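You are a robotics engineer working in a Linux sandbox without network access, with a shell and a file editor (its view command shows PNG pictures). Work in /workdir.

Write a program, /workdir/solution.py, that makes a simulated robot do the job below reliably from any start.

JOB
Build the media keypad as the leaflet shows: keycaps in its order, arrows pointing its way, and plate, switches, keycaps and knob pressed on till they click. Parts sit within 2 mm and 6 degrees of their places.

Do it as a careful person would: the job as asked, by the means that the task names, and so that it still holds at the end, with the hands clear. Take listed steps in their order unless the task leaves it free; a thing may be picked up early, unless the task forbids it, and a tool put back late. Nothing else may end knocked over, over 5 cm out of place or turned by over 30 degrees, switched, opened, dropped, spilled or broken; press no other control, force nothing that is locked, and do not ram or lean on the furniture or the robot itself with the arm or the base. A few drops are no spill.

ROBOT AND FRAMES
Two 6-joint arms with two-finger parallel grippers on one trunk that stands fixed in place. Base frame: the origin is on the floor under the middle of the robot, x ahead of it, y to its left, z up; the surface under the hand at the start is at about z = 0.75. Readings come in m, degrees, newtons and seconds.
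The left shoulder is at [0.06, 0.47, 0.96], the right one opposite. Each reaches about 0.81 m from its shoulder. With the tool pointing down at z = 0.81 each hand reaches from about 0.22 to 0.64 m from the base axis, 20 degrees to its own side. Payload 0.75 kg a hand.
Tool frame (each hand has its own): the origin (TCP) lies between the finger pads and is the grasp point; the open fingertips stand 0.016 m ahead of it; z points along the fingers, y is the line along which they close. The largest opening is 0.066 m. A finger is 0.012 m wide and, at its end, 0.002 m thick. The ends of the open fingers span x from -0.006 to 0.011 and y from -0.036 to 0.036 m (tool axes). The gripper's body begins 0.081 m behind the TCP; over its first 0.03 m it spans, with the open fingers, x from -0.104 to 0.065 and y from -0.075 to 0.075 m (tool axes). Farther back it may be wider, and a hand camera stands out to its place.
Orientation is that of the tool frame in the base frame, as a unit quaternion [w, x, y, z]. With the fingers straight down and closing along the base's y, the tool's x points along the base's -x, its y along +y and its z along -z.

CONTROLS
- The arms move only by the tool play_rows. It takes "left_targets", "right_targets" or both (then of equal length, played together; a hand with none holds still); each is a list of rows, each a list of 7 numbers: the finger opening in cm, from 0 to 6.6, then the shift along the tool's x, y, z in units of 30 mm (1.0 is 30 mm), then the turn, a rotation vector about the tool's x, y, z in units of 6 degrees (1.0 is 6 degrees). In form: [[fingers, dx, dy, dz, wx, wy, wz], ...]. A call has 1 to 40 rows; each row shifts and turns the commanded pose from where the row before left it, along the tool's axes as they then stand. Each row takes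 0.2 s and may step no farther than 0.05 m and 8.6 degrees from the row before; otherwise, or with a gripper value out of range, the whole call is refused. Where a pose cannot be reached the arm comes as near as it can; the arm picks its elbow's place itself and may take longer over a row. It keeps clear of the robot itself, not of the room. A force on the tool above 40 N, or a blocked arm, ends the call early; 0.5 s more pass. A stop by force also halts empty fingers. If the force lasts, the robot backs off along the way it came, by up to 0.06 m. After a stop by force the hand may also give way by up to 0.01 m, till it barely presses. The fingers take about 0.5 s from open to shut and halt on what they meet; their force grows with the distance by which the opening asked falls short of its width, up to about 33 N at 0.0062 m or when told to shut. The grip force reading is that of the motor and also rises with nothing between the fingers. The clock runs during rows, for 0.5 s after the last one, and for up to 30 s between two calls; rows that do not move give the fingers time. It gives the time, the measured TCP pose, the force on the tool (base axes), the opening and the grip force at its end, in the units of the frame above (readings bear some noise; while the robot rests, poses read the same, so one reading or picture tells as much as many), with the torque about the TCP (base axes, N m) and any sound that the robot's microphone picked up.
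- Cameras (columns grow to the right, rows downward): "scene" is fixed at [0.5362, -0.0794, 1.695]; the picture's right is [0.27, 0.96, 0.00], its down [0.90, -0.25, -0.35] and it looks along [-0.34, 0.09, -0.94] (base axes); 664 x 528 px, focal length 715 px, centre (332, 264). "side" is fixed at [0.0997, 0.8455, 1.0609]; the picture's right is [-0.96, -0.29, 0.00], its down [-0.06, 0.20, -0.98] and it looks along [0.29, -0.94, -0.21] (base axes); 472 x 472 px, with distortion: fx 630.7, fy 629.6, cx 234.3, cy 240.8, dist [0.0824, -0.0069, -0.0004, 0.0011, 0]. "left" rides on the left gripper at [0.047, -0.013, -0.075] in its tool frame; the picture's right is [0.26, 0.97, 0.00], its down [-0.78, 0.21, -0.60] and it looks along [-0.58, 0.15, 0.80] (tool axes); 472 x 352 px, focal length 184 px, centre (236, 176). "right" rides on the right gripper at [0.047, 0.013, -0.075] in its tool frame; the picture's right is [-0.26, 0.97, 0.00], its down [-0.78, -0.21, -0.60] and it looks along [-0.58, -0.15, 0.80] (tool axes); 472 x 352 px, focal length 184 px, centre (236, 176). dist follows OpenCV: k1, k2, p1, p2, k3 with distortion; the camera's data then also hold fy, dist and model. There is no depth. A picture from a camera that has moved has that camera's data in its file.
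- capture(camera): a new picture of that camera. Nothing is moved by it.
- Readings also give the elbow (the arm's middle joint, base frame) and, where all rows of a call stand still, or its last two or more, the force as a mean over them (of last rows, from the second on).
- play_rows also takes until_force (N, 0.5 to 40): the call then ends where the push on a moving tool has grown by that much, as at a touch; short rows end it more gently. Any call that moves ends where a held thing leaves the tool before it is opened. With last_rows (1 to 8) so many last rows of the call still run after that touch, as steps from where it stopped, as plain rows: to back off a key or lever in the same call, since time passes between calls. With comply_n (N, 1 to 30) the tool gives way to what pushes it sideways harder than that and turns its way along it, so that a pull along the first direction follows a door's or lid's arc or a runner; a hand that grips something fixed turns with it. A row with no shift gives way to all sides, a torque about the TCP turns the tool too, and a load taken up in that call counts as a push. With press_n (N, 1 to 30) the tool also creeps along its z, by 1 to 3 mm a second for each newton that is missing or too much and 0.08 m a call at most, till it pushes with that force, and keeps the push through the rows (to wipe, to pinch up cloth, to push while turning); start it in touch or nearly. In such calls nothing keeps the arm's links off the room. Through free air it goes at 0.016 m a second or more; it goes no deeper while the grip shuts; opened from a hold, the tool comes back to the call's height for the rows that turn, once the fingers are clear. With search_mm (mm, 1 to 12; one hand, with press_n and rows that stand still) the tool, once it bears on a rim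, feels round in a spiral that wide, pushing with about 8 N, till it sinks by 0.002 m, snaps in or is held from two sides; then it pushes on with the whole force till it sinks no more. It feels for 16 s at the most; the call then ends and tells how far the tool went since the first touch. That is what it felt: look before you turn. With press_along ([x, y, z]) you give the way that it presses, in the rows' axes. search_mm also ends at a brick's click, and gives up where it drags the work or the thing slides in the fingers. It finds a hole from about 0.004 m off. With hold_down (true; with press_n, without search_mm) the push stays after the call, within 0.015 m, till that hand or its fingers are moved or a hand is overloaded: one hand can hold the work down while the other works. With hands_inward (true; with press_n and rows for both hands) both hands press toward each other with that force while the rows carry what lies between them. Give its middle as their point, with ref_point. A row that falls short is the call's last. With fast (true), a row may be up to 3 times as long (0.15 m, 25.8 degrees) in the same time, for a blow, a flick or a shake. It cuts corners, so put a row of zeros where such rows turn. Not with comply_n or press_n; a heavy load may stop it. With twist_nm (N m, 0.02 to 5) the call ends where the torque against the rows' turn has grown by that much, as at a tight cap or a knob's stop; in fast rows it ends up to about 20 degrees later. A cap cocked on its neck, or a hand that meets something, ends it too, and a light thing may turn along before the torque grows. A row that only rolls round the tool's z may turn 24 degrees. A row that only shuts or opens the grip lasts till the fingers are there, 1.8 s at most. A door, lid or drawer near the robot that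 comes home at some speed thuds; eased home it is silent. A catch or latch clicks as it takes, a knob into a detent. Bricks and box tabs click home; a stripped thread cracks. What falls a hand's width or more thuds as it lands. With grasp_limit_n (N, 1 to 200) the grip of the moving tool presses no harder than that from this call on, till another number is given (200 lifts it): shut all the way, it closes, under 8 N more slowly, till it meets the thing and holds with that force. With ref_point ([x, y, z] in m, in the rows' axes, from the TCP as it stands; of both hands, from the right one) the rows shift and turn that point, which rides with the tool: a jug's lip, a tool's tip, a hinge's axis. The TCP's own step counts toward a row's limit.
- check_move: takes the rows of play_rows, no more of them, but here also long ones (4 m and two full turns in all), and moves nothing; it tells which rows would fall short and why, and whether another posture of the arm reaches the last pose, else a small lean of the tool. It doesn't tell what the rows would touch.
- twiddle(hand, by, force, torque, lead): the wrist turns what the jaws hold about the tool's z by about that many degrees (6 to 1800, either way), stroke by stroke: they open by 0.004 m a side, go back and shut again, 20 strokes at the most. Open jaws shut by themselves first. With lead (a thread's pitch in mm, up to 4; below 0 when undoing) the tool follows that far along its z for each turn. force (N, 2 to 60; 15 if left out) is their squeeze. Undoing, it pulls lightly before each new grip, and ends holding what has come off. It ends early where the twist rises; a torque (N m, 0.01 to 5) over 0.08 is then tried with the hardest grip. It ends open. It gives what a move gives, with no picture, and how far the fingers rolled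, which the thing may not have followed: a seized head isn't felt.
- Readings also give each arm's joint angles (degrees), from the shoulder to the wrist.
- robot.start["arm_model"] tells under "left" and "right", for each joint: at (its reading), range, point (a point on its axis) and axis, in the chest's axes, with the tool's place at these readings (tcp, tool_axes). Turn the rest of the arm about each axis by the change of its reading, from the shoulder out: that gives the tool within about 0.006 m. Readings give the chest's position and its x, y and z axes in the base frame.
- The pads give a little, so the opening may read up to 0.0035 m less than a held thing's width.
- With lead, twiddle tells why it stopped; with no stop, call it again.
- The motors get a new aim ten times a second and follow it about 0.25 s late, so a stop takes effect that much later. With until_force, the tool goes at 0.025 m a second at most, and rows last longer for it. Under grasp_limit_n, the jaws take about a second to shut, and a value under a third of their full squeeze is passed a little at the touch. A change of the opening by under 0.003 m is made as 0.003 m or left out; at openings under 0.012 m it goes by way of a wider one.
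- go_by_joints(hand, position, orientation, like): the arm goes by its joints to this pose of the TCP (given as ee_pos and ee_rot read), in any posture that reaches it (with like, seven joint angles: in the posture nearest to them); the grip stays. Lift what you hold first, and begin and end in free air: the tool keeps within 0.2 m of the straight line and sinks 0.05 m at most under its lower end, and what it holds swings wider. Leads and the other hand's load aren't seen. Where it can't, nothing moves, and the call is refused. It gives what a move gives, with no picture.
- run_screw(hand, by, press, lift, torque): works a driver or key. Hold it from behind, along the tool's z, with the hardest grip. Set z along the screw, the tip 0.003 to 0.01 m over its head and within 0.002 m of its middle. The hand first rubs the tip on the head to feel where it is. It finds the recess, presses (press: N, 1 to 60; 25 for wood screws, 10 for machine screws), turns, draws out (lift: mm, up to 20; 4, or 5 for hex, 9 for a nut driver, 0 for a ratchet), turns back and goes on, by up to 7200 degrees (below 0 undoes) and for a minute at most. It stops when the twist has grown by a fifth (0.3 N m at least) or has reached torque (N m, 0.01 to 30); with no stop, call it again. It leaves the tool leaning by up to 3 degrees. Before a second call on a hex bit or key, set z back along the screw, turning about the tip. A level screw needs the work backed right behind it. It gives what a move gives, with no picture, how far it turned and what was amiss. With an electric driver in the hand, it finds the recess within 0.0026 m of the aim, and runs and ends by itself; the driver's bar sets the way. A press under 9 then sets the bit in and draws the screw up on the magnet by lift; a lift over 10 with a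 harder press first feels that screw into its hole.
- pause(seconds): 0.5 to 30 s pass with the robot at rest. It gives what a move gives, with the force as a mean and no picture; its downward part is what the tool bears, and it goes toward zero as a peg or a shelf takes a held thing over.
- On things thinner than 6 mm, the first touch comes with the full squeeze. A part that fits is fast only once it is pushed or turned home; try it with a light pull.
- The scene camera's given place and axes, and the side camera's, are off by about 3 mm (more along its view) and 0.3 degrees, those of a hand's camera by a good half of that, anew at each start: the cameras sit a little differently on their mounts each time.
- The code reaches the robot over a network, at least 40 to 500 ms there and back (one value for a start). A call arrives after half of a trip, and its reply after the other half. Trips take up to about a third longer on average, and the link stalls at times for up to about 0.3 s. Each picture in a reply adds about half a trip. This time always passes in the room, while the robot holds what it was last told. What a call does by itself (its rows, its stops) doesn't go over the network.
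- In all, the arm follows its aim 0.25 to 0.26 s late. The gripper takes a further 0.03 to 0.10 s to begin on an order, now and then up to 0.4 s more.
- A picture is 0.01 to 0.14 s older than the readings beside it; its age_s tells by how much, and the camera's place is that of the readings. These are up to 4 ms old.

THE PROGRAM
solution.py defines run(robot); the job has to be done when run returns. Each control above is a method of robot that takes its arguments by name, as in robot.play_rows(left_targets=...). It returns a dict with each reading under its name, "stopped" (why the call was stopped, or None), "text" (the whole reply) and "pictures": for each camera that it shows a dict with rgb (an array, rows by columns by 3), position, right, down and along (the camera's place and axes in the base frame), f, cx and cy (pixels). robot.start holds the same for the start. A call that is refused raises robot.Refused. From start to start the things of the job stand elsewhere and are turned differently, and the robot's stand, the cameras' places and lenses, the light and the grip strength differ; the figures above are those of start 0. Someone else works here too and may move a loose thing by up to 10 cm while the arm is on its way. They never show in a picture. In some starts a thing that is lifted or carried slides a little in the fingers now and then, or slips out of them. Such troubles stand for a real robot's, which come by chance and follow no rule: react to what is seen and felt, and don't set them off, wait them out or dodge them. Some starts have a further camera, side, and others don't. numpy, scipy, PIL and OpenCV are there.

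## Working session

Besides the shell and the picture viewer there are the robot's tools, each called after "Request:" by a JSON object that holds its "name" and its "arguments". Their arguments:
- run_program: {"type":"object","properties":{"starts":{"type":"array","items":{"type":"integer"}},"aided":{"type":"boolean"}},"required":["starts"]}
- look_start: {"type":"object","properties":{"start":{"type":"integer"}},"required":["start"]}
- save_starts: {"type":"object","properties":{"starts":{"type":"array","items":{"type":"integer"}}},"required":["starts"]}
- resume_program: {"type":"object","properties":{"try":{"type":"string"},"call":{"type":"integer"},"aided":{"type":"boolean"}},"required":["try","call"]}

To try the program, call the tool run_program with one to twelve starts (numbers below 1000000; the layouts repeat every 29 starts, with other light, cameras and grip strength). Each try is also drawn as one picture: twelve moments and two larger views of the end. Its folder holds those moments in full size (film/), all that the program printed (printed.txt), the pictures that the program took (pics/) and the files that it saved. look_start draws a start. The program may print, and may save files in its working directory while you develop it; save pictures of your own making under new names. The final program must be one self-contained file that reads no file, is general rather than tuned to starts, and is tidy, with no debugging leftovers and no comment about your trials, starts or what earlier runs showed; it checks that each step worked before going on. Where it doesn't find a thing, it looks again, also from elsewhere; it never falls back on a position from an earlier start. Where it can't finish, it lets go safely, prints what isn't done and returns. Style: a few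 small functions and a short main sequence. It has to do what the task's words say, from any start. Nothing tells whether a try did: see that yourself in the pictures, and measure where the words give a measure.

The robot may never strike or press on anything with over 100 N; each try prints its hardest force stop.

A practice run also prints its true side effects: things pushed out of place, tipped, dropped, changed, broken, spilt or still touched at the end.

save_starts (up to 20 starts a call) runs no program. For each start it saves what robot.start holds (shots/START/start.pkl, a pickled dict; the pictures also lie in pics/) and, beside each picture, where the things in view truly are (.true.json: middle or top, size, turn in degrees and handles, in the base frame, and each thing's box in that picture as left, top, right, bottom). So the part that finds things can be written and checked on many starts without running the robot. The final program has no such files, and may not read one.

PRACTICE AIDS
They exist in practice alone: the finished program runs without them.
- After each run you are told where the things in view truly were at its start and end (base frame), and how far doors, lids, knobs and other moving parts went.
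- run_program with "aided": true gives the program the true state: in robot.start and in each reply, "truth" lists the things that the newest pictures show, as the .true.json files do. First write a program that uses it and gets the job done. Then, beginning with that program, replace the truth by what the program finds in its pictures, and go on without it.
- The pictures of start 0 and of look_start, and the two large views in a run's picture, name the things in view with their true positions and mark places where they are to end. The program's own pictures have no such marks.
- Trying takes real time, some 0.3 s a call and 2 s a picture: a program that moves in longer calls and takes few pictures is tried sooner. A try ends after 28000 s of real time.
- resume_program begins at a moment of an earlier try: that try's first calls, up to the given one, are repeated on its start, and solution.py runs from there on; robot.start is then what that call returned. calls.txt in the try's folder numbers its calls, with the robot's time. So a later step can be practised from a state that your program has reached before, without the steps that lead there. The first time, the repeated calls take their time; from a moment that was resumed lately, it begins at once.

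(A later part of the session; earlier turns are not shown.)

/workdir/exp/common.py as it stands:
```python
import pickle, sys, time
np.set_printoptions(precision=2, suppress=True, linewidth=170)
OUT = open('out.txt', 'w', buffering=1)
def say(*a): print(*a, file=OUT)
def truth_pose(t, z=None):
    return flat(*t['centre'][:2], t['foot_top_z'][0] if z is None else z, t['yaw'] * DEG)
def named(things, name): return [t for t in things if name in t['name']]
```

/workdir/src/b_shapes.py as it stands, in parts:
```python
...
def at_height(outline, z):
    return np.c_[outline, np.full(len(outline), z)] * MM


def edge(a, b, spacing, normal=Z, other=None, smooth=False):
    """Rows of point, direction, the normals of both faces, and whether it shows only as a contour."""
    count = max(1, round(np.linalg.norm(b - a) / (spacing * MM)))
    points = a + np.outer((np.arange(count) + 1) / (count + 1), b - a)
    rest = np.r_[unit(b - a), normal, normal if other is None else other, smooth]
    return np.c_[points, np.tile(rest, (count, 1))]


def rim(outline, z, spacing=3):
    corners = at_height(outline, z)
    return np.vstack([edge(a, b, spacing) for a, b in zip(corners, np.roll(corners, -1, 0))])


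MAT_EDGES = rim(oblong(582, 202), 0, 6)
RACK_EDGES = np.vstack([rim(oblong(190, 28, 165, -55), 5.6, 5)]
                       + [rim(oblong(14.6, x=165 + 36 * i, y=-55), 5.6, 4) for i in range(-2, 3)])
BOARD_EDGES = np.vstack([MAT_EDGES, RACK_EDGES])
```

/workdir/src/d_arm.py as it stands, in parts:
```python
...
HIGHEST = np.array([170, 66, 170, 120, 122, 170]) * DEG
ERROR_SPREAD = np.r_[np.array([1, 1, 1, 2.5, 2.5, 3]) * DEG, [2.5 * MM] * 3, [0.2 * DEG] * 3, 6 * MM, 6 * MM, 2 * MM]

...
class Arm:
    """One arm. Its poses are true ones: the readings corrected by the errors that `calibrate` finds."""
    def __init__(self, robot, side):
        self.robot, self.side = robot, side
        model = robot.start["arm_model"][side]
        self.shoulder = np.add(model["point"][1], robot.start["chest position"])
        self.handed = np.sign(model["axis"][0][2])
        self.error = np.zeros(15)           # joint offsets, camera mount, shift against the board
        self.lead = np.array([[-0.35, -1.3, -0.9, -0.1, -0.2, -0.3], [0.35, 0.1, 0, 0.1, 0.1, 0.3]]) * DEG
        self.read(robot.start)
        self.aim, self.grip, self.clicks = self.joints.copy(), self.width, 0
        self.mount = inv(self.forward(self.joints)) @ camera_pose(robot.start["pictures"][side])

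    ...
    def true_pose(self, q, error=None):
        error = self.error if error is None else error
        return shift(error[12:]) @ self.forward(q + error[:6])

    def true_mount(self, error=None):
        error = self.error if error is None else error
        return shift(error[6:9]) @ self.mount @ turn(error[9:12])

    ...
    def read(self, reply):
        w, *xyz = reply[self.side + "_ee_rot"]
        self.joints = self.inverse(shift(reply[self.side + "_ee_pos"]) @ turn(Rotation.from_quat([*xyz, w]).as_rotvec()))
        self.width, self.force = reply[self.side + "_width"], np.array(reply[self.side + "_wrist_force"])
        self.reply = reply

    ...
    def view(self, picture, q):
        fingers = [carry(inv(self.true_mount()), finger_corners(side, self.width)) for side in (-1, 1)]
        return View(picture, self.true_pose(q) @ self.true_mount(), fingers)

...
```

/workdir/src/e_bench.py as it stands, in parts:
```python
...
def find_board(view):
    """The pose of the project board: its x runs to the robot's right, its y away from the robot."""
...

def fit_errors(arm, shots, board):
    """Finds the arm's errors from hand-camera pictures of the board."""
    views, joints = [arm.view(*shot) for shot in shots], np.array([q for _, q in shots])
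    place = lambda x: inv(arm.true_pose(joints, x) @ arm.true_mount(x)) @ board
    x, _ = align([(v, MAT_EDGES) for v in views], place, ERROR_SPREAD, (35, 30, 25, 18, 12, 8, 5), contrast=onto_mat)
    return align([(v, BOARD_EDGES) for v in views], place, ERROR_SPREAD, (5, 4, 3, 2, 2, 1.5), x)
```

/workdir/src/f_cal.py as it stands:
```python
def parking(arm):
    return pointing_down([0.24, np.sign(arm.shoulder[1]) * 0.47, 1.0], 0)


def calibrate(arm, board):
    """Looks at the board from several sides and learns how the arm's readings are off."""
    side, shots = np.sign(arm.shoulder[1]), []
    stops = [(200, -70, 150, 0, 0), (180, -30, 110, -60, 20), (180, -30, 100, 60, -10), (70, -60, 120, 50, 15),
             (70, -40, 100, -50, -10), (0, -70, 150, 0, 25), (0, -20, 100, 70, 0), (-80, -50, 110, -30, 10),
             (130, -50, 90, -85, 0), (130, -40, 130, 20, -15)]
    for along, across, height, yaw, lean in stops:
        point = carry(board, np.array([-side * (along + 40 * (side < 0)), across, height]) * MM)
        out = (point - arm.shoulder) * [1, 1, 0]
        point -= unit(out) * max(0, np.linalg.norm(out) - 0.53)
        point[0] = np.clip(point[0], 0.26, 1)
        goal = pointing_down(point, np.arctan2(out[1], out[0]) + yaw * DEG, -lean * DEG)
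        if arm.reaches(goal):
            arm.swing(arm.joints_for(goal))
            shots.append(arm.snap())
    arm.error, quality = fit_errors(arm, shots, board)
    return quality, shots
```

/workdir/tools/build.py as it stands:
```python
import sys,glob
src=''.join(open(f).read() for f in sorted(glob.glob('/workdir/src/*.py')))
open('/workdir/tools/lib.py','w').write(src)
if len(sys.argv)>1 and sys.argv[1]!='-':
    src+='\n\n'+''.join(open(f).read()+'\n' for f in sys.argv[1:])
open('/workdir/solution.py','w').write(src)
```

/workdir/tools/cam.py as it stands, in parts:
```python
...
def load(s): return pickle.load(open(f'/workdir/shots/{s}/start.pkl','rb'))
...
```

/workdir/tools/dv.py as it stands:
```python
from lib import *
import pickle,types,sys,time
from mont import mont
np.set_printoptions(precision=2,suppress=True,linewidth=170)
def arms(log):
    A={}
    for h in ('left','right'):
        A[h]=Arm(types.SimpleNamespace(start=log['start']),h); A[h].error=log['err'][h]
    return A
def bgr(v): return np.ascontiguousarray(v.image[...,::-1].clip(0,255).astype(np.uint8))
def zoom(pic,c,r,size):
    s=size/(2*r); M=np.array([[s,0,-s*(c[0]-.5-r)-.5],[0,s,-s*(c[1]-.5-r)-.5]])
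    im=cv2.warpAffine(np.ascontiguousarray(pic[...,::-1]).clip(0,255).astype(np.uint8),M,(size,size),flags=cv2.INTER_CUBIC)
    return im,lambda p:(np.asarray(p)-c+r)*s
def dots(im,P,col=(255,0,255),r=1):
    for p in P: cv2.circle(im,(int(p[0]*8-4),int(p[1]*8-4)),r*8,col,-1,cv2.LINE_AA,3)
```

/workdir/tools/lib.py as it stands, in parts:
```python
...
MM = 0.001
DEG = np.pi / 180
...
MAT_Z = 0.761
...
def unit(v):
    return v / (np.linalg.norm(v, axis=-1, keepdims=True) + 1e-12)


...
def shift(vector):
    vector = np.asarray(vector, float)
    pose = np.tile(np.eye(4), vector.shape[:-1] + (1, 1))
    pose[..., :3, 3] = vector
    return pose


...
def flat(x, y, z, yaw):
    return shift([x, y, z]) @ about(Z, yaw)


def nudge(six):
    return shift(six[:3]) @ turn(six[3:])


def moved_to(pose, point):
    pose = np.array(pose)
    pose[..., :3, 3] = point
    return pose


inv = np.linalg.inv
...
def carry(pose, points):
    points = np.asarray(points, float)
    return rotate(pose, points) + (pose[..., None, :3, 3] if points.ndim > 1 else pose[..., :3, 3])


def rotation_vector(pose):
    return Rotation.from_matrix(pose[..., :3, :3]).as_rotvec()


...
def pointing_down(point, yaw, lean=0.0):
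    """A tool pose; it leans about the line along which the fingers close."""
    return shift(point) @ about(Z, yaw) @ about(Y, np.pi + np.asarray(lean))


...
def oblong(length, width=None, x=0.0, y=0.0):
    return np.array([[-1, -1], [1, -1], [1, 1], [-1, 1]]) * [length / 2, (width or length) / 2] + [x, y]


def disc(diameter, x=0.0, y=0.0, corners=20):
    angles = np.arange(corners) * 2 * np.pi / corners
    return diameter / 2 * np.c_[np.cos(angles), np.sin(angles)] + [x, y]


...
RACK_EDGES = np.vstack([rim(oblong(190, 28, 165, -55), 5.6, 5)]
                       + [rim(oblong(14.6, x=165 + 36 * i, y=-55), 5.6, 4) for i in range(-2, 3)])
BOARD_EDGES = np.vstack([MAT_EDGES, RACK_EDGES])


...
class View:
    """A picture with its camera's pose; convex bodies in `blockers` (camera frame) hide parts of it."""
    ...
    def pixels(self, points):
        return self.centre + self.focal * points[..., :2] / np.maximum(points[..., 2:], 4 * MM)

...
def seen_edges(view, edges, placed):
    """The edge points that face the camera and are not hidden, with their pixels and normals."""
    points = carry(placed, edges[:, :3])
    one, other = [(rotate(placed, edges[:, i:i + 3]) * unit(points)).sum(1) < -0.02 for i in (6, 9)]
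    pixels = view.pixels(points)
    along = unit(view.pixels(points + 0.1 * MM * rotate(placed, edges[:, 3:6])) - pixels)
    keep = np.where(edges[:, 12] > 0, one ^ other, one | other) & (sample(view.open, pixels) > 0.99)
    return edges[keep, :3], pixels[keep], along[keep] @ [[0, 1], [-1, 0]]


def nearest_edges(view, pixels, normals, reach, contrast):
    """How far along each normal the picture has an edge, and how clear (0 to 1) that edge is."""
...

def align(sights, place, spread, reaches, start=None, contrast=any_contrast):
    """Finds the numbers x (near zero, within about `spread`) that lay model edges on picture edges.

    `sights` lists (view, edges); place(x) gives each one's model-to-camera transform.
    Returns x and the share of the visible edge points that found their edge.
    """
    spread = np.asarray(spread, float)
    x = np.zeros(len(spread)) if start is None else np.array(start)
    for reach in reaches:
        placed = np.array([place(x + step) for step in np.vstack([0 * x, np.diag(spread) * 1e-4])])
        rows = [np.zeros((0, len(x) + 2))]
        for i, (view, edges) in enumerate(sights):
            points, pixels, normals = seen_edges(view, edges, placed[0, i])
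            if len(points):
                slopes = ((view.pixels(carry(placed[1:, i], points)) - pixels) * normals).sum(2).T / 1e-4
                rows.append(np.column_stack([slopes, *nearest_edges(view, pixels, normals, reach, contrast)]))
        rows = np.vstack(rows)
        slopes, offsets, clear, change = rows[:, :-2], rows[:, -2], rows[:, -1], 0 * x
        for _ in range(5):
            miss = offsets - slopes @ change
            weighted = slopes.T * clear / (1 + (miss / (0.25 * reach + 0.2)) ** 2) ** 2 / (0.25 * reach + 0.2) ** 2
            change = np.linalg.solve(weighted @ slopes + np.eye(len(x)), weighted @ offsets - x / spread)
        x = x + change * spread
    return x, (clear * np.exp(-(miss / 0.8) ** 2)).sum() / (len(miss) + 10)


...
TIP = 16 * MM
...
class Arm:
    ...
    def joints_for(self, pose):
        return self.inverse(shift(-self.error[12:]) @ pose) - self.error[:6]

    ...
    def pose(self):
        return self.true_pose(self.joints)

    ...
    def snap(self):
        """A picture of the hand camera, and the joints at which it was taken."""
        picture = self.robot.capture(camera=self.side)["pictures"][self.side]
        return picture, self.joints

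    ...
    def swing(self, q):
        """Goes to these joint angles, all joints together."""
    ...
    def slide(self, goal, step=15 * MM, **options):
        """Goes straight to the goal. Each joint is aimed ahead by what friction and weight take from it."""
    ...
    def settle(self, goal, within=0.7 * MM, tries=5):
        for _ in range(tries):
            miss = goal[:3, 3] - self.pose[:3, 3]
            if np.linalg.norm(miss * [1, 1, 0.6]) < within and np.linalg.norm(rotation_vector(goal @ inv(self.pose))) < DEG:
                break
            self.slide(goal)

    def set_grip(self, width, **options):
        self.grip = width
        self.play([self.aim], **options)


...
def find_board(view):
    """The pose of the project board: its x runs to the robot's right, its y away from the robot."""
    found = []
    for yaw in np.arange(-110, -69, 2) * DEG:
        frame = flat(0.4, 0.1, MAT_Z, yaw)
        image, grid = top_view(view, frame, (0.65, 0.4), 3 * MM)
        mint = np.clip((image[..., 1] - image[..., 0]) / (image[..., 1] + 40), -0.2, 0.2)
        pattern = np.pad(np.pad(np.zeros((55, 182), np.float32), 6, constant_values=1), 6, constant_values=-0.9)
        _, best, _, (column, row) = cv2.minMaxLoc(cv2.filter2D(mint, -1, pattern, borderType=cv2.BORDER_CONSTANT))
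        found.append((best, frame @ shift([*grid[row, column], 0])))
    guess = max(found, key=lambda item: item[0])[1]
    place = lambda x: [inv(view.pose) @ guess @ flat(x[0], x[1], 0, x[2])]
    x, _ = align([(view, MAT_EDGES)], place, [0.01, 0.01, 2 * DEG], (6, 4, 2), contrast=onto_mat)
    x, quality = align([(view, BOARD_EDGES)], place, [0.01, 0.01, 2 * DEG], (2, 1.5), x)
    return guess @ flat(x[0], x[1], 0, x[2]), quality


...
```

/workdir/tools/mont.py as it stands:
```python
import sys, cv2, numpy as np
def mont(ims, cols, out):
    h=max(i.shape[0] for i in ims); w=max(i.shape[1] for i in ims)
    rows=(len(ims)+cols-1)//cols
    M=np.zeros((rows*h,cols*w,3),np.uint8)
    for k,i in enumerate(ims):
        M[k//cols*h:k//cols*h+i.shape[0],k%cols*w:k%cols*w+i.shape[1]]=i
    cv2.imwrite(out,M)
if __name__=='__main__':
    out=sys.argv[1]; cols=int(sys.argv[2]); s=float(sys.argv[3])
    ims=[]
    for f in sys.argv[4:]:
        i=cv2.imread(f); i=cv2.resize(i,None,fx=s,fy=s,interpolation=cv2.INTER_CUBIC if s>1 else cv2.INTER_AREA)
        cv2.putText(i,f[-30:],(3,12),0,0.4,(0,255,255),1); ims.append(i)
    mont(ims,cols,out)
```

```bash
cd /workdir; python3 - <<'E'
import re
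s=open('src/b_shapes.py').read()
s=s.replace('''MAT_EDGES =''','''def solid(lower, z0, upper, z1, spacing=3, smooth=False):
    """The edges of a convex body between two outlines."""
    low, high = at_height(lower, z0), at_height(upper, z1)
    faces = unit(np.cross(np.roll(low, -1, 0) - low, high - low))
    return np.vstack([rows for i in range(len(low)) for rows in (
        edge(low[i - 1], low[i], spacing, faces[i - 1], -Z), edge(high[i - 1], high[i], spacing, faces[i - 1], Z),
        edge(low[i], high[i], spacing, faces[i - 1], faces[i], smooth))])


def finger_edges(side):
    """The outline of one open fingertip, as the hand camera sees it."""
    ends = np.array([(15.5, 50.4, -20), (8.3, 34.8, 15.7), (8.3, 33, 15.7), (-1.5, 33, 15.7), (-14.1, 36.4, -20)])
    ends = ends * [1, side, 1] * MM
    return np.vstack([edge(ends[i], ends[i + 1], spacing, -Z) for i, spacing in ((0, 3), (2, 1.5), (3, 3))])


FINGER_EDGES = np.vstack([finger_edges(-1), finger_edges(1)])
MAT_EDGES =''')
open('src/b_shapes.py','w').write(s)
s=open('src/d_arm.py').read()
s=re.sub(r'    profile = \[.*?\]\n', '''    profile = [(-1.5, 0, 16), (8.5, 0, 16), (-1.5, 2.5, 16), (8.5, 2.5, 16), (-22, 5, -40), (31, 5, -36),
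               (-20, 31, -42), (21, 28, -38), (-22, 5, -80), (24, 5, -80), (-22, 33, -80), (24, 33, -80)]
''', s, flags=re.S, count=1)
s=s.replace('[2.5 * MM] * 3, [0.2 * DEG] * 3','[2 * MM] * 3, [0.15 * DEG] * 3').replace("[[-0.35, -1.3, -0.9, -0.1, -0.2, -0.3], [0.35, 0.1, 0, 0.1, 0.1, 0.3]]","[[-0.35, -1.8, -1.0, -0.1, -0.15, -0.25], [0.4, -0.4, 0, 0.1, 0.1, 0.2]]")
open('src/d_arm.py','w').write(s)
s=open('src/e_bench.py').read()
s=s[:s.index('def fit_errors')]+'''def fit_errors(arm, shots, board):
    """Finds the arm's errors from hand-camera pictures of the board and of its own fingertips."""
    views, joints = [arm.view(*shot) for shot in shots], np.array([q for _, q in shots])
    fingers = View(dict(shots[0][0], rgb=np.percentile([picture["rgb"] for picture, _ in shots], 80, axis=0)))
    tips = [(fingers, FINGER_EDGES)]
    x, _ = align(tips, lambda x: [inv(arm.true_mount(x))], ERROR_SPREAD, (12, 9, 6, 4, 2))
    place = lambda x: [*(inv(arm.true_pose(joints, x) @ arm.true_mount(x)) @ board), inv(arm.true_mount(x))]
    for edges, reaches, contrast in ((MAT_EDGES, (35, 30, 25, 18, 12, 8, 5), onto_mat),
                                     (BOARD_EDGES, (5, 4, 3, 2, 2, 1.5), any_contrast)):
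        x, quality = align([(v, edges) for v in views] + tips, place, ERROR_SPREAD, reaches, x, contrast)
    return x, quality


'''
open('src/e_bench.py','w').write(s)
E
python3 tools/build.py; cd tools; python3 - <<'E'
from dv import *
for s in (11,21,17):
    f=f'../runs/012_start{s}/log.pkl'; log=pickle.load(open(f,'rb'))
    for h in ('left','right'):
        a=Arm(types.SimpleNamespace(start=log['start']),h); x,q=fit_errors(a,log['cal'][h],log['board']); print(s,h,'%.2f'%q,x[:6]/DEG,x[6:9]/MM,x[9:12]/DEG,x[12:]/MM); log['err'][h]=x
    pickle.dump(log,open(f,'wb'))
E
```

```text
11 left 0.51 [ 0.52  0.    0.14 -2.15  0.44  3.13] [-2.74 -0.84  2.25] [-0.14  0.13 -0.02] [6.3  4.64 0.71]
11 right 0.54 [-0.74  0.23  0.14  1.36 -2.81 -2.24] [-0.3   0.33 -1.2 ] [-0.11  0.04  0.1 ] [-6.48  1.19  0.49]
21 left 0.39 [ 0.34  0.09 -0.19 -1.5   0.78 -0.01] [-1.53  1.52  5.08] [-0.06 -0.14  0.01] [-1.2  -0.5   4.74]
21 right 0.45 [-0.75 -0.23 -0.16  1.68  0.16 -2.78] [ 0.88  1.22 -2.07] [-0.   -0.09 -0.02] [-4.67 -2.61 -2.55]
17 left 0.45 [-0.62 -0.45  0.77  0.97 -1.79 -1.65] [-0.44  1.21  1.23] [-0.04 -0.13 -0.28] [-0.23 -6.93  2.74]
17 right 0.48 [-0.48  0.03  0.27  1.58 -0.63 -1.42] [-0.41  4.31  0.85] [0.12 0.02 0.04] [ 0.87 -9.27  1.32]
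```

```bash
cd /workdir/tools; cat > t_res.py <<'E'
from dv import *
s,h=sys.argv[1:3]
log=pickle.load(open(f'../runs/{s}/log.pkl','rb')); a=arms(log)[h]; ims=[]
for pic,q in log['cal'][h][:int(sys.argv[3])]:
    v=a.view(pic,q); im=cv2.resize(np.ascontiguousarray(pic['rgb'][...,::-1]),None,fx=1.3,fy=1.3)
    pl=inv(v.pose)@log['board']; P,px,n=seen_edges(v,BOARD_EDGES,pl); o,c=nearest_edges(v,px,n,2,any_contrast)
    for p_,n_,o_,c_ in zip(px,n,o,c):
        if c_>.2: cv2.line(im,tuple((p_*1.3*8).astype(int)),tuple(((p_+n_*o_*20)*1.3*8).astype(int)),(255,0,255),1,cv2.LINE_AA,3)
    x,qq=align([(v,BOARD_EDGES)],lambda x:[inv(v.pose@nudge(x))@log['board']],[3*MM]*3+[DEG]*3,(3,2,1.5)); print(x[:3]/MM,x[3:]/DEG,'%.2f'%qq, q/DEG)
    ims.append(im)
mont(ims,3,'../tmp/a.png')
E
python3 t_res.py 012_start21 left 9
```

```text
[-0.03  0.03 -1.27] [-0.24 -0.1   0.03] 0.28 [-39.93  13.47 101.68  -0.01  65.21   0.06]
[-0.53 -4.2  -3.7 ] [-0.45  0.15  0.05] 0.48 [-31.12  20.27 101.81 -23.2   52.11  81.46]
[-0.06 -0.15 -0.56] [-0.05 -0.05 -0.02] 0.40 [-34.87  28.5   88.95  -8.84  68.53 -52.26]
[ 0.32 -1.44 -0.05] [-0.37 -0.14 -0.1 ] 0.46 [-55.79  28.7   85.81  13.93  58.48 -61.33]
[ 0.54 -2.23 -1.29] [-0.18 -0.07 -0.07] 0.53 [-52.43  42.76  63.52   7.55  80.87  45.19]
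[ 1.07 -0.96 -1.95] [-0.15 -0.28 -0.75] 0.35 [-56.08  24.27  90.41   0.13  41.53   0.69]
[-0.16  0.44 -0.58] [0.11 0.11 0.02] 0.42 [-52.57  41.    66.21   0.12  72.99 -69.51]
[ 0.27 -2.16 -2.83] [-0.17  0.05 -0.14] 0.49 [-56.59  36.21  75.38  -5.69  61.41  34.04]
[-0.66 -2.65 -2.02] [-0.29 -0.14  0.08] 0.46 [-45.61  30.64  88.44   0.14  61.61  84.27]
```

View /workdir/tmp/a.png

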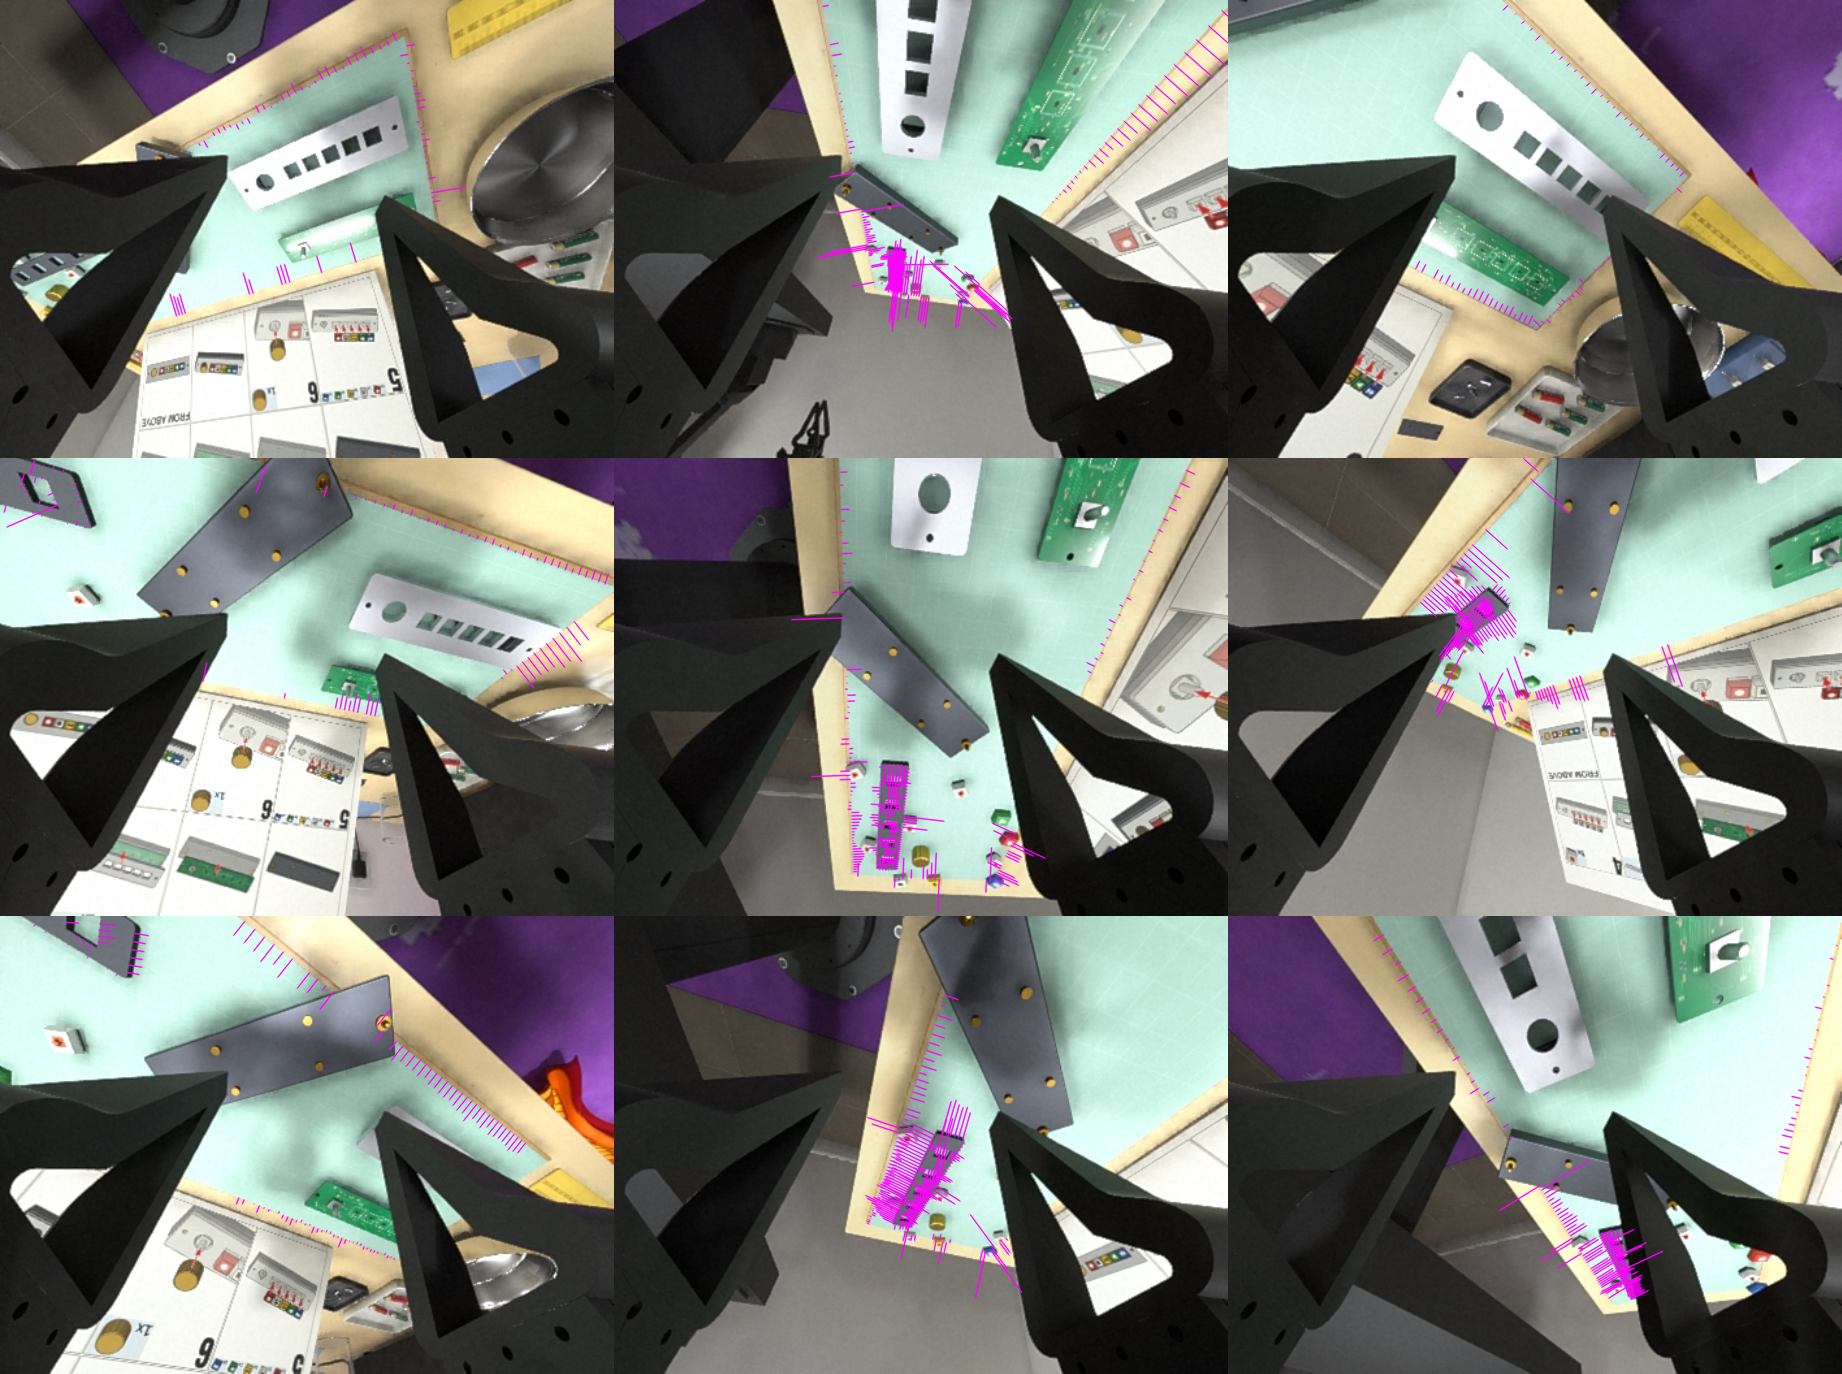

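```bash
cd /workdir; python3 - <<'E'
s=open('src/c_view.py').read()
s=s.replace('''    return edges[keep, :3], pixels[keep], along[keep] @ [[0, 1], [-1, 0]]''','''    keep = np.flatnonzero(keep)[np.unique(pixels[keep] // 2.5 @ [1, 1000], return_index=True)[1]]
    return edges[keep, :3], pixels[keep], along[keep] @ [[0, 1], [-1, 0]]''')
s=s.replace('def align(sights, place, spread, reaches, start=None, contrast=any_contrast):','def align(sights, place, spread, reaches, start=None):')
s=s.replace('''            if len(points):
''','''            if len(points):
                contrast = onto_mat if edges is MAT_EDGES else any_contrast
''')
open('src/c_view.py','w').write(s)
s=open('src/e_bench.py').read()
s=s.replace(', contrast=onto_mat)',')').replace('''    x, quality = align([(view, BOARD_EDGES)], place,''','''    x, quality = align([(view, MAT_EDGES), (view, RACK_EDGES)], lambda x: place(x) * 2,''')
open('src/e_bench.py','w').write(s)
s=open('src/b_shapes.py').read()
s=s.replace('BOARD_EDGES = np.vstack([MAT_EDGES, RACK_EDGES])\n','')
open('src/b_shapes.py','w').write(s)
E
python3 tools/build.py; cd tools; cat > t_geo.py <<'E'
from dv import *
import lib
G=dict(ml=582,mw=202,rl=190,rw=28,rx=165,ry=-55,rz=5.6,rp=14.6,rd=36,
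 cl=160,cw=46,cz=13.5,sx=30,sy=14,sz=19,sd=5,
 bl=154,bw=40,bz=9.6,bh=73,bd=4,bx=0,
 pl=160,pw=46,pz=13,ph=14.1,px=-16,pp=19.05,pk=52,pd=17.7,pq=73,pe=3.4)
def rimn(o,z,n):
    c=at_height(o,z); return np.vstack([edge(a,b,np.linalg.norm(b-a)/MM/n) for a,b in zip(c,np.roll(c,-1,0))])
def models(g):
    return [rimn(oblong(g['ml'],g['mw']),0,70),
     np.vstack([rimn(oblong(g['rl'],g['rw'],g['rx'],g['ry']),g['rz'],20)]+[rimn(oblong(g['rp'],x=g['rx']+g['rd']*i,y=g['ry']),g['rz'],3) for i in range(-2,3)]),
     np.vstack([rimn(oblong(g['cl'],g['cw']),g['cz'],25)]+[rimn(disc(g['sd'],a*g['sx'],b*g['sy'],10),g['sz'],1) for a in(-1,1) for b in(-1,1)]),
     np.vstack([rimn(oblong(g['bl'],g['bw']),g['bz'],25)]+[rimn(disc(g['bd'],a*g['bh']+g['bx'],0,8),g['bz'],1) for a in(-1,1)]),
     np.vstack([rimn(oblong(g['pl'],g['pw']),g['pz'],25)]+[rimn(oblong(g['ph'],x=g['px']+g['pp']*k),g['pz'],4) for k in range(-2,3)]+[rimn(disc(g['pd'],g['pk'],0,24),g['pz'],1)]+[rimn(disc(g['pe'],a*g['pq'],0,8),g['pz'],1) for a in(-1,1)])]
K=list(G); S=[]
for s in (11,21,17):
    log=pickle.load(open(f'../runs/012_start{s}/log.pkl','rb')); A=arms(log)
    P=[[moved_to(P,[*P[:2,3],MAT_Z]) for h,t,P,_ in log['close'] if n in t['name']][0] for n in('case','circuit','plate')]
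    for h in A:
        shots=log['cal'][h]+[c[3] for c in log['close'] if c[0]==h]
        S.append(dict(a=A[h],V=[A[h].view(*x) for x in shots],Q=np.array([q for _,q in shots]),B=log['board'],P=P,x=np.r_[A[h].error,np.zeros(9)],name=(s,h),
            tips=View(dict(shots[0][0],rgb=np.percentile([p['rgb'] for p,_ in log['cal'][h]],80,axis=0)))))
sp=np.r_[ERROR_SPREAD,[3*MM,3*MM,DEG]*3]
def placer(d):
    def place(x):
        C=inv(d['a'].true_pose(d['Q'],x[:15])@d['a'].true_mount(x[:15]))
        O=[d['B'],d['B']]+[P@flat(x[15+3*i],x[16+3*i],0,x[17+3*i]) for i,P in enumerate(d['P'])]
        return [T for o in O for T in C@o]+[inv(d['a'].true_mount(x[:15]))]
    return place
for it in range(6):
    M=models(G); lib.MAT_EDGES=M[0]; dM=[[ (m2-m)[:,:3]/.01 for m2,m in zip(models({**G,k:G[k]+.01}),M)] for k in K]; dM=[np.array([d[j] for d in dM]) for j in range(5)]
    H=np.eye(len(K))*3; g=np.zeros(len(K))
    for d in S:
        sights=[(v,m) for m in M for v in d['V']]+[(d['tips'],FINGER_EDGES)]; place=placer(d)
        d['x'],q=align(sights,place,sp,(10,7,5,4,3,2,1.5) if it==0 else (2,1.5),d['x']); x=d['x']
        if it in(0,5): print(d['name'],'%.2f'%q,x[:6]/DEG,x[6:9]/MM,x[12:15]/MM)
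        pl=np.array([place(x+e) for e in np.vstack([0*x,np.diag(sp)*1e-4])]); R=[]
        for i,(v,m) in enumerate(sights):
            P,px,n=seen_edges(v,m,pl[0,i])
            if not len(P): continue
            o,c=nearest_edges(v,px,n,1.5,onto_mat if m is M[0] else any_contrast); Jx=((v.pixels(carry(pl[1:,i],P))-px)*n).sum(2).T/1e-4; j=i//len(d['V'])
            if j<5:
                idx=np.abs(P[:,None]-m[None,:,:3]).sum(2).argmin(1); Jp=((v.pixels(carry(pl[0,i],P+dM[j][:,idx]*.01))-px)*n).sum(2).T/.01
            else: Jp=np.zeros((len(P),len(K)))
            R.append(np.c_[Jx,Jp,o,c])
        R=np.vstack(R); Jx=R[:,:24]; Jp=R[:,24:-2]; o=R[:,-2]; W=R[:,-1]/(1+(o/.6)**2)**2/.3
        Axx=Jx.T*W@Jx+np.eye(24); Axp=Jx.T*W@Jp; H+=Jp.T*W@Jp-Axp.T@np.linalg.solve(Axx,Axp); g+=Jp.T*W@o-Axp.T@np.linalg.solve(Axx,Jx.T*W@o-x/sp)
    dp=np.linalg.solve(H,g)*1.5
    for k,e in zip(K,dp): G[k]+=e
    if it in(2,5): print({k:round(float(v),2) for k,v in G.items()})
E
time python3 t_geo.py
```

```text
(11, 'left') 0.67 [ 0.55  0.04  0.12 -2.05  0.4   3.24] [-2.58 -1.2   2.55] [5.75 4.42 1.01]
(11, 'right') 0.62 [-0.68  0.16  0.28  1.44 -2.7  -2.2 ] [-0.15  0.49 -1.49] [-5.08  1.93  0.6 ]
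(21, 'left') 0.50 [ 0.8  -0.14 -0.4  -1.62  1.1   0.65] [-0.31  0.42  1.36] [-3.95 -0.85 -1.73]
(21, 'right') 0.53 [-0.47 -0.32  0.31  1.53 -0.21 -2.45] [ 1.12  1.27 -2.19] [-2.53 -2.86 -0.94]
(17, 'left') 0.64 [-0.4  -0.31  0.08  1.14 -1.46 -1.62] [-0.04  1.43  0.51] [-4.47 -6.72 -0.69]
(17, 'right') 0.61 [-0.43 -0.15  0.53  1.69 -0.65 -1.42] [-0.33  4.36  0.81] [ 2.4  -8.86  1.43]
{'ml': 582.38, 'mw': 201.88, 'rl': 190.11, 'rw': 27.97, 'rx': 165.03, 'ry': -54.86, 'rz': 6.44, 'rp': 14.64, 'rd': 36.0, 'cl': 159.56, 'cw': 45.56, 'cz': 13.5, 'sx': 30.03, 'sy': 13.97, 'sz': 19.33, 'sd': 5.28, 'bl': 154.34, 'bw': 40.14, 'bz': 9.66, 'bh': 72.99, 'bd': 4.41, 'bx': -0.24, 'pl': 160.38, 'pw': 46.28, 'pz': 13.39, 'ph': 14.05, 'px': -15.87, 'pp': 19.09, 'pk': 52.11, 'pd': 17.78, 'pq': 73.06, 'pe': 4.14}
(11, 'left') 0.71 [ 0.53  0.13  0.11 -2.04  0.4   3.09] [-2.4  -0.98  2.57] [5.99 3.94 1.79]
(11, 'right') 0.67 [-0.67  0.28  0.28  1.45 -2.8  -2.17] [-0.25  0.32 -1.36] [-4.85  1.74  2.34]
(21, 'left') 0.50 [ 0.79  0.06 -0.48 -1.58  1.07  0.59] [-0.09  0.39  1.63] [-3.99 -1.58 -0.04]
(21, 'right') 0.54 [-0.5  -0.17  0.26  1.56 -0.21 -2.43] [ 1.06  1.08 -2.11] [-2.41 -2.64  0.59]
(17, 'left') 0.65 [-0.39 -0.22  0.1   1.13 -1.48 -1.55] [0.08 1.3  0.76] [-4.16 -7.87  0.51]
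(17, 'right') 0.64 [-0.46  0.02  0.47  1.7  -0.67 -1.43] [-0.27  4.25  0.76] [ 2.39 -8.82  2.83]
{'ml': 582.38, 'mw': 201.88, 'rl': 190.1, 'rw': 27.96, 'rx': 165.03, 'ry': -54.86, 'rz': 6.45, 'rp': 14.64, 'rd': 36.0, 'cl': 159.5, 'cw': 45.53, 'cz': 13.5, 'sx': 30.03, 'sy': 13.97, 'sz': 19.32, 'sd': 5.31, 'bl': 154.41, 'bw': 40.17, 'bz': 9.63, 'bh': 73.01, 'bd': 4.46, 'bx': -0.29, 'pl': 160.39, 'pw': 46.29, 'pz': 13.39, 'ph': 14.05, 'px': -15.86, 'pp': 19.09, 'pk': 52.11, 'pd': 17.77, 'pq': 73.05, 'pe': 4.15}
real	0m9.467s
user	0m17.130s
sys	0m0.328s
```

```bash
cd /workdir; python3 - <<'E'
s=open('src/b_shapes.py').read()
s=s.replace('''RACK_EDGES = np.vstack([rim(oblong(190, 28, 165, -55), 5.6, 5)]
                       + [rim(oblong(14.6, x=165 + 36 * i, y=-55), 5.6, 4) for i in range(-2, 3)])
''','''RACK_EDGES = np.vstack([rim(oblong(190, 28, 165, -55), 6.2, 5)]
                       + [rim(oblong(14.6, x=165 + 36 * i, y=-55), 6.2, 4) for i in range(-2, 3)])
KEY_X, KNOB_X = -16 + 19.05 * np.arange(-2, 3), 52
PIN_HOLES = [disc(4.3, x, corners=8) for x in (-73, 73)]
CASE_EDGES = np.vstack([rim(oblong(159.5, 45.5), 13.4)]
                       + [rim(disc(5.3, x, y, 10), 19.2) for x in (-30, 30) for y in (-14, 14)])
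CIRCUIT_EDGES = np.vstack([rim(outline, 1.6) for outline in [oblong(154.3, 40.2)] + PIN_HOLES])
PLATE_EDGES = np.vstack([rim(outline, 5, 2.5) for outline in [oblong(160.3, 46.3), disc(17.8, KNOB_X)] + PIN_HOLES
                         + [oblong(14.05, x=x) for x in KEY_X]])
''')
open('src/b_shapes.py','w').write(s)
s=open('src/c_view.py').read()
s+='''def refine(views, edges, guess, spread, reaches=(8, 6, 4, 3, 2, 1.5)):
    """The pose near `guess` at which the edges fit the pictures; `spread` is in mm and degrees."""
    x, quality = align([(view, edges) for view in views], lambda x: [inv(view.pose) @ guess @ nudge(x) for view in views],
                       np.multiply(spread, [MM, MM, MM, DEG, DEG, DEG]), reaches)
    return guess @ nudge(x), quality


'''
open('src/c_view.py','w').write(s)
s=open('src/e_bench.py').read()
s=s[:s.index('def fit_errors')]+'''def fit_errors(arm, shots, board, marks):
    """Finds the arm's errors from hand-camera pictures of its fingertips, the board and `marks` (edges, rough pose)."""
    views, joints = [arm.view(*shot) for shot in shots], np.array([q for _, q in shots])
    fingers = View(dict(shots[0][0], rgb=np.percentile([picture["rgb"] for picture, _ in shots], 80, axis=0)))
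    marks = [(MAT_EDGES, board), (RACK_EDGES, board)] + marks
    spread = np.r_[ERROR_SPREAD, [0] * 6, [3 * MM, 3 * MM, DEG] * (len(marks) - 2)]
    sights = [(fingers, FINGER_EDGES)] + [(view, edges) for edges, _ in marks for view in views]

    def place(x):
        cameras = inv(arm.true_pose(joints, x[:15]) @ arm.true_mount(x[:15]))
        poses = [pose @ flat(dx, dy, 0, yaw) for (_, pose), (dx, dy, yaw) in zip(marks, x[15:].reshape(-1, 3))]
        return np.concatenate([[inv(arm.true_mount(x[:15]))]] + [cameras @ pose for pose in poses])

    x = np.zeros(len(spread))
    for count, reaches in ((1, (12, 9, 6, 4, 2)), (1 + len(views), (35, 30, 25, 18, 12, 8, 5)),
                           (len(sights), (10, 7, 5, 4, 3, 2, 2, 1.5))):
        x, quality = align(sights[:count], place, spread + 1e-9, reaches, x)
    return x[:15], quality


'''
open('src/e_bench.py','w').write(s)
s=open('src/f_cal.py').read()
s=s.replace('def calibrate(arm, board):','def calibrate(arm, board, marks):').replace('fit_errors(arm, shots, board)','fit_errors(arm, shots, board, marks)')
open('src/f_cal.py','w').write(s)
E
cat >> exp/common.py <<'E'
PICS = []
def look(a, tag=''):
    shot = a.snap(); v = a.view(*shot); PICS.append((tag, shot[0], v.pose, a.pose, a.width)); return v
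def fmt(T): return np.r_[T[:3, 3] / MM, rotation_vector(T) / DEG]
def rep(a, tag):
    say(tag, 't%.0f' % a.reply['time'], 'pos', a.pose[:3, 3] / MM, 'F', a.force, 'w', a.width, a.reply[a.side + '_grasp_force'], a.reply['stopped'], [l for l in a.reply['text'].split('\n') if 'ound' in l or 'click' in l or 'earch' in l])
def lifted(T, h): return shift([0, 0, h * MM]) @ T
def travel(a, goal, z=0.87):
    if a.pose[2, 3] < z - 0.02: a.slide(moved_to(a.pose, [*a.pose[:2, 3], z]), 25 * MM)
    a.swing(a.joints_for(moved_to(goal, [*goal[:2, 3], z])))
    a.slide(goal)
def setup(robot, sides=('left',)):
    A = dict(left=Arm(robot, 'left'), right=Arm(robot, 'right')); things = robot.start['truth']
    for a in A.values(): a.swing(a.joints_for(parking(a)))
    scene = robot.capture(camera='scene')['pictures']['scene']; board, q = find_board(View(scene))
    fix = board @ inv(truth_pose(named(things, 'project')[0], MAT_Z))
    P = [fix @ truth_pose(named(things, n)[0], z) for n, z in (('case', MAT_Z), ('circuit', MAT_Z + .008), ('plate', MAT_Z + .008))]
    for h in sides:
        a = A[h]; q, _ = calibrate(a, board, list(zip((CASE_EDGES, CIRCUIT_EDGES, PLATE_EDGES), P))); say(h, q, a.error[:6] / DEG, a.error[6:9] / MM, a.error[12:] / MM)
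        if h == 'right': a.swing(a.joints_for(parking(a)))
    return dict(A=A, things=things, board=board, fix=fix, P=P)
def save(S, name):
    r = S['A']['left'].robot
    for a in S['A'].values(): a.robot = None
    pickle.dump(S, open(name, 'wb'))
    for a in S['A'].values(): a.robot = r
def load(robot, name):
    S = pickle.load(open('/workdir/runs/' + name, 'rb'))
    for a in S['A'].values(): a.robot = robot; a.read(robot.start)
    return S
def run(robot):
    import traceback
    try: main(robot)
    except Exception: say(traceback.format_exc())
    pickle.dump(PICS, open('pics.pkl', 'wb'))
def gripping(x, z, lean=0): return pointing_down([x * MM, 0, z * MM], 0, lean) @ shift([-3.5 * MM, 0, -TIP])
E
cat > exp/e2.py <<'E'
def big(a, S, i, edges, tipz, seat):
    case, part = S['P'][0], S['P'][i]
    G = gripping(0, tipz)
    travel(a, lifted(part @ G, 45)); part, q = refine([look(a)], edges, part, (3, 3, .5, .3, .3, 1)); say('part', q, fmt(inv(S['P'][i]) @ part))
    a.set_grip(0.062); a.slide(lifted(part @ G, 12)); a.settle(part @ G, 1 * MM); rep(a, 'down')
    a.set_grip(0, grasp_limit_n=25); rep(a, 'grip'); held = inv(a.pose) @ part
    a.slide(lifted(a.pose, 50)); rep(a, 'lift'); v = look(a, 'held')
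    h2, q = refine([v], edges, a.pose @ held, (2, 1, 2, 1, 2, 1)); say('held', q, fmt(inv(a.pose @ held) @ h2)); held = inv(a.pose) @ h2
    goal = case @ shift([0, 0, seat * MM]) @ inv(held)
    travel(a, lifted(goal, 25)); a.settle(lifted(goal, 10)); look(a, 'over'); say('miss', fmt(inv(case) @ a.pose @ held))
    for d in (6, 3, 0, -3, -6):
        a.slide(lifted(goal, d), 1.5 * MM); rep(a, d); say('   ', fmt(inv(case) @ a.pose @ held))
    look(a, 'placed'); a.set_grip(0.060); rep(a, 'open'); say(a.reply['text']); a.slide(lifted(goal, 35)); v = look(a, 'after')
    p, q = refine([v], edges, case @ shift([0, 0, seat * MM]), (2, 2, 3, 1, 1, 1)); say('after', q, fmt(inv(case) @ p))
def main(robot):
    S = setup(robot); a = S['A']['left']; case = S['P'][0]
    travel(a, lifted(case @ gripping(0, 19), 35)); case, q = refine([look(a)], CASE_EDGES, case, (3, 3, .5, .3, .3, 1)); say('case', q, fmt(inv(S['P'][0]) @ case)); S['P'][0] = case
    big(a, S, 1, CIRCUIT_EDGES, -3.5, 19.2); save(S, 's1.pkl')
    big(a, S, 2, PLATE_EDGES, -0.5, 21); save(S, 's2.pkl')
E
python3 tools/build.py exp/common.py exp/e2.py
```

```text
(no output)
```

Request:
{"name": "run_program", "arguments": {"starts": [11], "aided": true}}

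```text
start 11: the program ran to its end; ended at 49 s after 50 calls; force stops 0; side effects: none; picture: runs/013_start11/film.png
truly, at the start (base frame, m): keypad case middle [0.395, 0.11, 0.774], turned -90.0 degrees; keypad circuit board middle [0.385, 0.305, 0.779], turned -90.0 degrees; switch plate middle [0.295, 0.305, 0.771], turned -90.0 degrees; key switch middle [0.381, 0.001, 0.768], turned 171.0 degrees; key switch middle [0.345, -0.117, 0.768], turned -145.0 degrees; key switch middle [0.376, -0.158, 0.768], turned 86.0 degrees; key switch middle [0.237, -0.083, 0.768], turned 12.0 degrees; key switch middle [0.28, -0.198, 0.758], turned 12.0 degrees; keycap middle [0.307, 0.051, 0.765], turned -9.0 degrees; keycap middle [0.443, 0.02, 0.765], turned 129.0 degrees; keycap middle [0.461, 0.087, 0.754], turned -179.0 degrees; keycap middle [0.243, 0.072, 0.765], turned -136.0 degrees; keycap middle [0.328, -0.174, 0.765], turned 126.0 degrees; knurled knob middle [0.433, -0.101, 0.769], turned -124.0 degrees; project board middle [0.34, 0.11, 0.759], turned -90.0 degrees; leaflet middle [0.568, 0.11, 0.883], turned -90.0 degrees
truly, at the end (base frame, m): keypad case middle [0.395, 0.11, 0.774], turned -90.0 degrees; keypad circuit board middle [0.395, 0.11, 0.79], turned -90.0 degrees; switch plate middle [0.295, 0.305, 0.771], turned -90.0 degrees; key switch middle [0.381, 0.001, 0.768], turned 171.0 degrees; key switch middle [0.345, -0.117, 0.768], turned -145.0 degrees; key switch middle [0.376, -0.158, 0.768], turned 86.0 degrees; key switch middle [0.237, -0.083, 0.768], turned 12.0 degrees; key switch middle [0.28, -0.198, 0.758], turned 12.0 degrees; keycap middle [0.307, 0.051, 0.765], turned -9.0 degrees; keycap middle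 [0.443, 0.02, 0.765], turned 129.0 degrees; keycap middle [0.461, 0.087, 0.754], turned -179.0 degrees; keycap middle [0.243, 0.072, 0.765], turned -136.0 degrees; keycap middle [0.328, -0.174, 0.765], turned 126.0 degrees; knurled knob middle [0.433, -0.101, 0.769], turned -124.0 degrees; project board middle [0.34, 0.11, 0.759], turned -90.0 degrees; leaflet middle [0.568, 0.11, 0.883], turned -90.0 degrees
```

```bash
cd /workdir; cat runs/013_start11/out.txt; tail -3 runs/013_start11/calls.txt | cut -c1-200
```

```text
left 0.7270900015649577 [ 0.49 -0.    0.1  -2.06  0.45  2.82] [-2.18 -0.74  2.34] [5.57 3.95 0.82]
case 0.7873426527041456 [-0.14  0.1   0.71  0.01  0.04 -0.13]
part 0.774902071105213 [-0.25  0.22 -0.25 -0.02  0.13  0.09]
down t32 pos [387.1  302.61 781.77] F [ 0.4 -0.3  3. ] w 0.0619 0.0 None []
grip t34 pos [387.61 303.3  779.64] F [1.8 1.1 2. ] w 0.039 22.4 None []
lift t35 pos [389.59 302.08 832.76] F [ 1.2 -0.8 -5.3] w 0.039 22.5 None []
held 0.7667449478989081 [ 0.85 -0.08  0.07  0.2   0.05 -0.11]
miss [-0.26 -0.25 28.46  0.    0.17 -0.1 ]
6 t41 pos [397.1  109.21 797.41] F [-0.3 -0.7  2.7] w 0.039 22.4 None []
    [-0.14 -0.07 24.85  0.19 -0.14 -0.07]
3 t42 pos [397.21 108.41 794.02] F [-5.5  5.8  2.5] w 0.039 22.0 None []
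    [ 0.63  0.   21.47  0.02  0.02  0.09]
0 t43 pos [397.02 108.4  791.93] F [-1.4  0.5  3.1] w 0.039 22.5 None []
    [ 0.64 -0.21 19.39 -0.14  0.02 -0.07]
-3 t44 pos [397.13 108.32 791.63] F [ 0.3 -1.9 10.1] w 0.039 23.0 None []
    [ 0.74 -0.06 19.07  0.03 -0.14 -0.06]
-6 t45 pos [397.24 108.31 791.54] F [ 2.1 -1.7 17. ] w 0.039 22.6 None []
    [ 0.77  0.03 18.98 -0.05 -0.22 -0.06]
open t47 pos [397.23 108.43 791.71] F [ 0.9  0.1 -0.2] w 0.06 0.0 None []
time: 47.3
left_ee_pos: [0.3945, 0.104, 0.7914]
left_ee_rot: [0.006, 0.704, 0.71, 0.014]
left_wrist_force: [0.9, 0.1, -0.2]
left_mean force: [0.22, -0.22, -0.11]
left_wrist_torque: [0.07, 0.13, -0.05]
left_width: 0.06
left_grasp_force: 0.0
left_joint angles: [48.2, 40.3, 0.0, 81.7, -2.0, 57.4, -40.2]
left_elbow: [0.22, 0.2907, 1.1501]
right_ee_pos: [0.2394, -0.4701, 1.0025]
right_ee_rot: [0.008, -0.002, 1.0, 0.001]
right_wrist_force: [0.7, 0.3, -0.6]
right_mean force: [0.98, 0.91, 0.1]
right_wrist_torque: [-0.02, 0.03, -0.07]
right_width: 0.0659
right_grasp_force: 0.1
right_joint angles: [-0.2, -34.6, 0.0, 132.0, 0.2, 81.8, -0.5]
right_elbow: [-0.0609, -0.47, 1.2411]
left joints allow a turn about the tool's z of: [130.0, -210.0]
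chest position: [-0.0002, -0.0, 0.96]
chest axes: [[1.0, 0.0, 0.0], [0.0, 1.0, 0.0], [0.0, 0.0, 1.0]]
after 0.7341333793076203 [-1.28  0.09 19.52 -0.07  0.01  0.02]
Traceback (most recent call last):
  File "solution.py", line 501, in run
    try: main(robot)
         ~~~~^^^^^^^
  File "solution.py", line 523, in main
    big(a, S, 1, CIRCUIT_EDGES, -3.5, 19.2); save(S, 's1.pkl')
                                             ~~~~^^^^^^^^^^^^^
  File "solution.py", line 493, in save
    pickle.dump(S, open(name, 'wb'))
    ~~~~~~~~~~~^^^^^^^^^^^^^^^^^^^^^
_pickle.PicklingError: Can't pickle <class '<run_path>.Arm'>: import of module '<run_path>' failed

48 47.3 s play_rows
49 48.5 s play_rows
50 48.5 s capture
```

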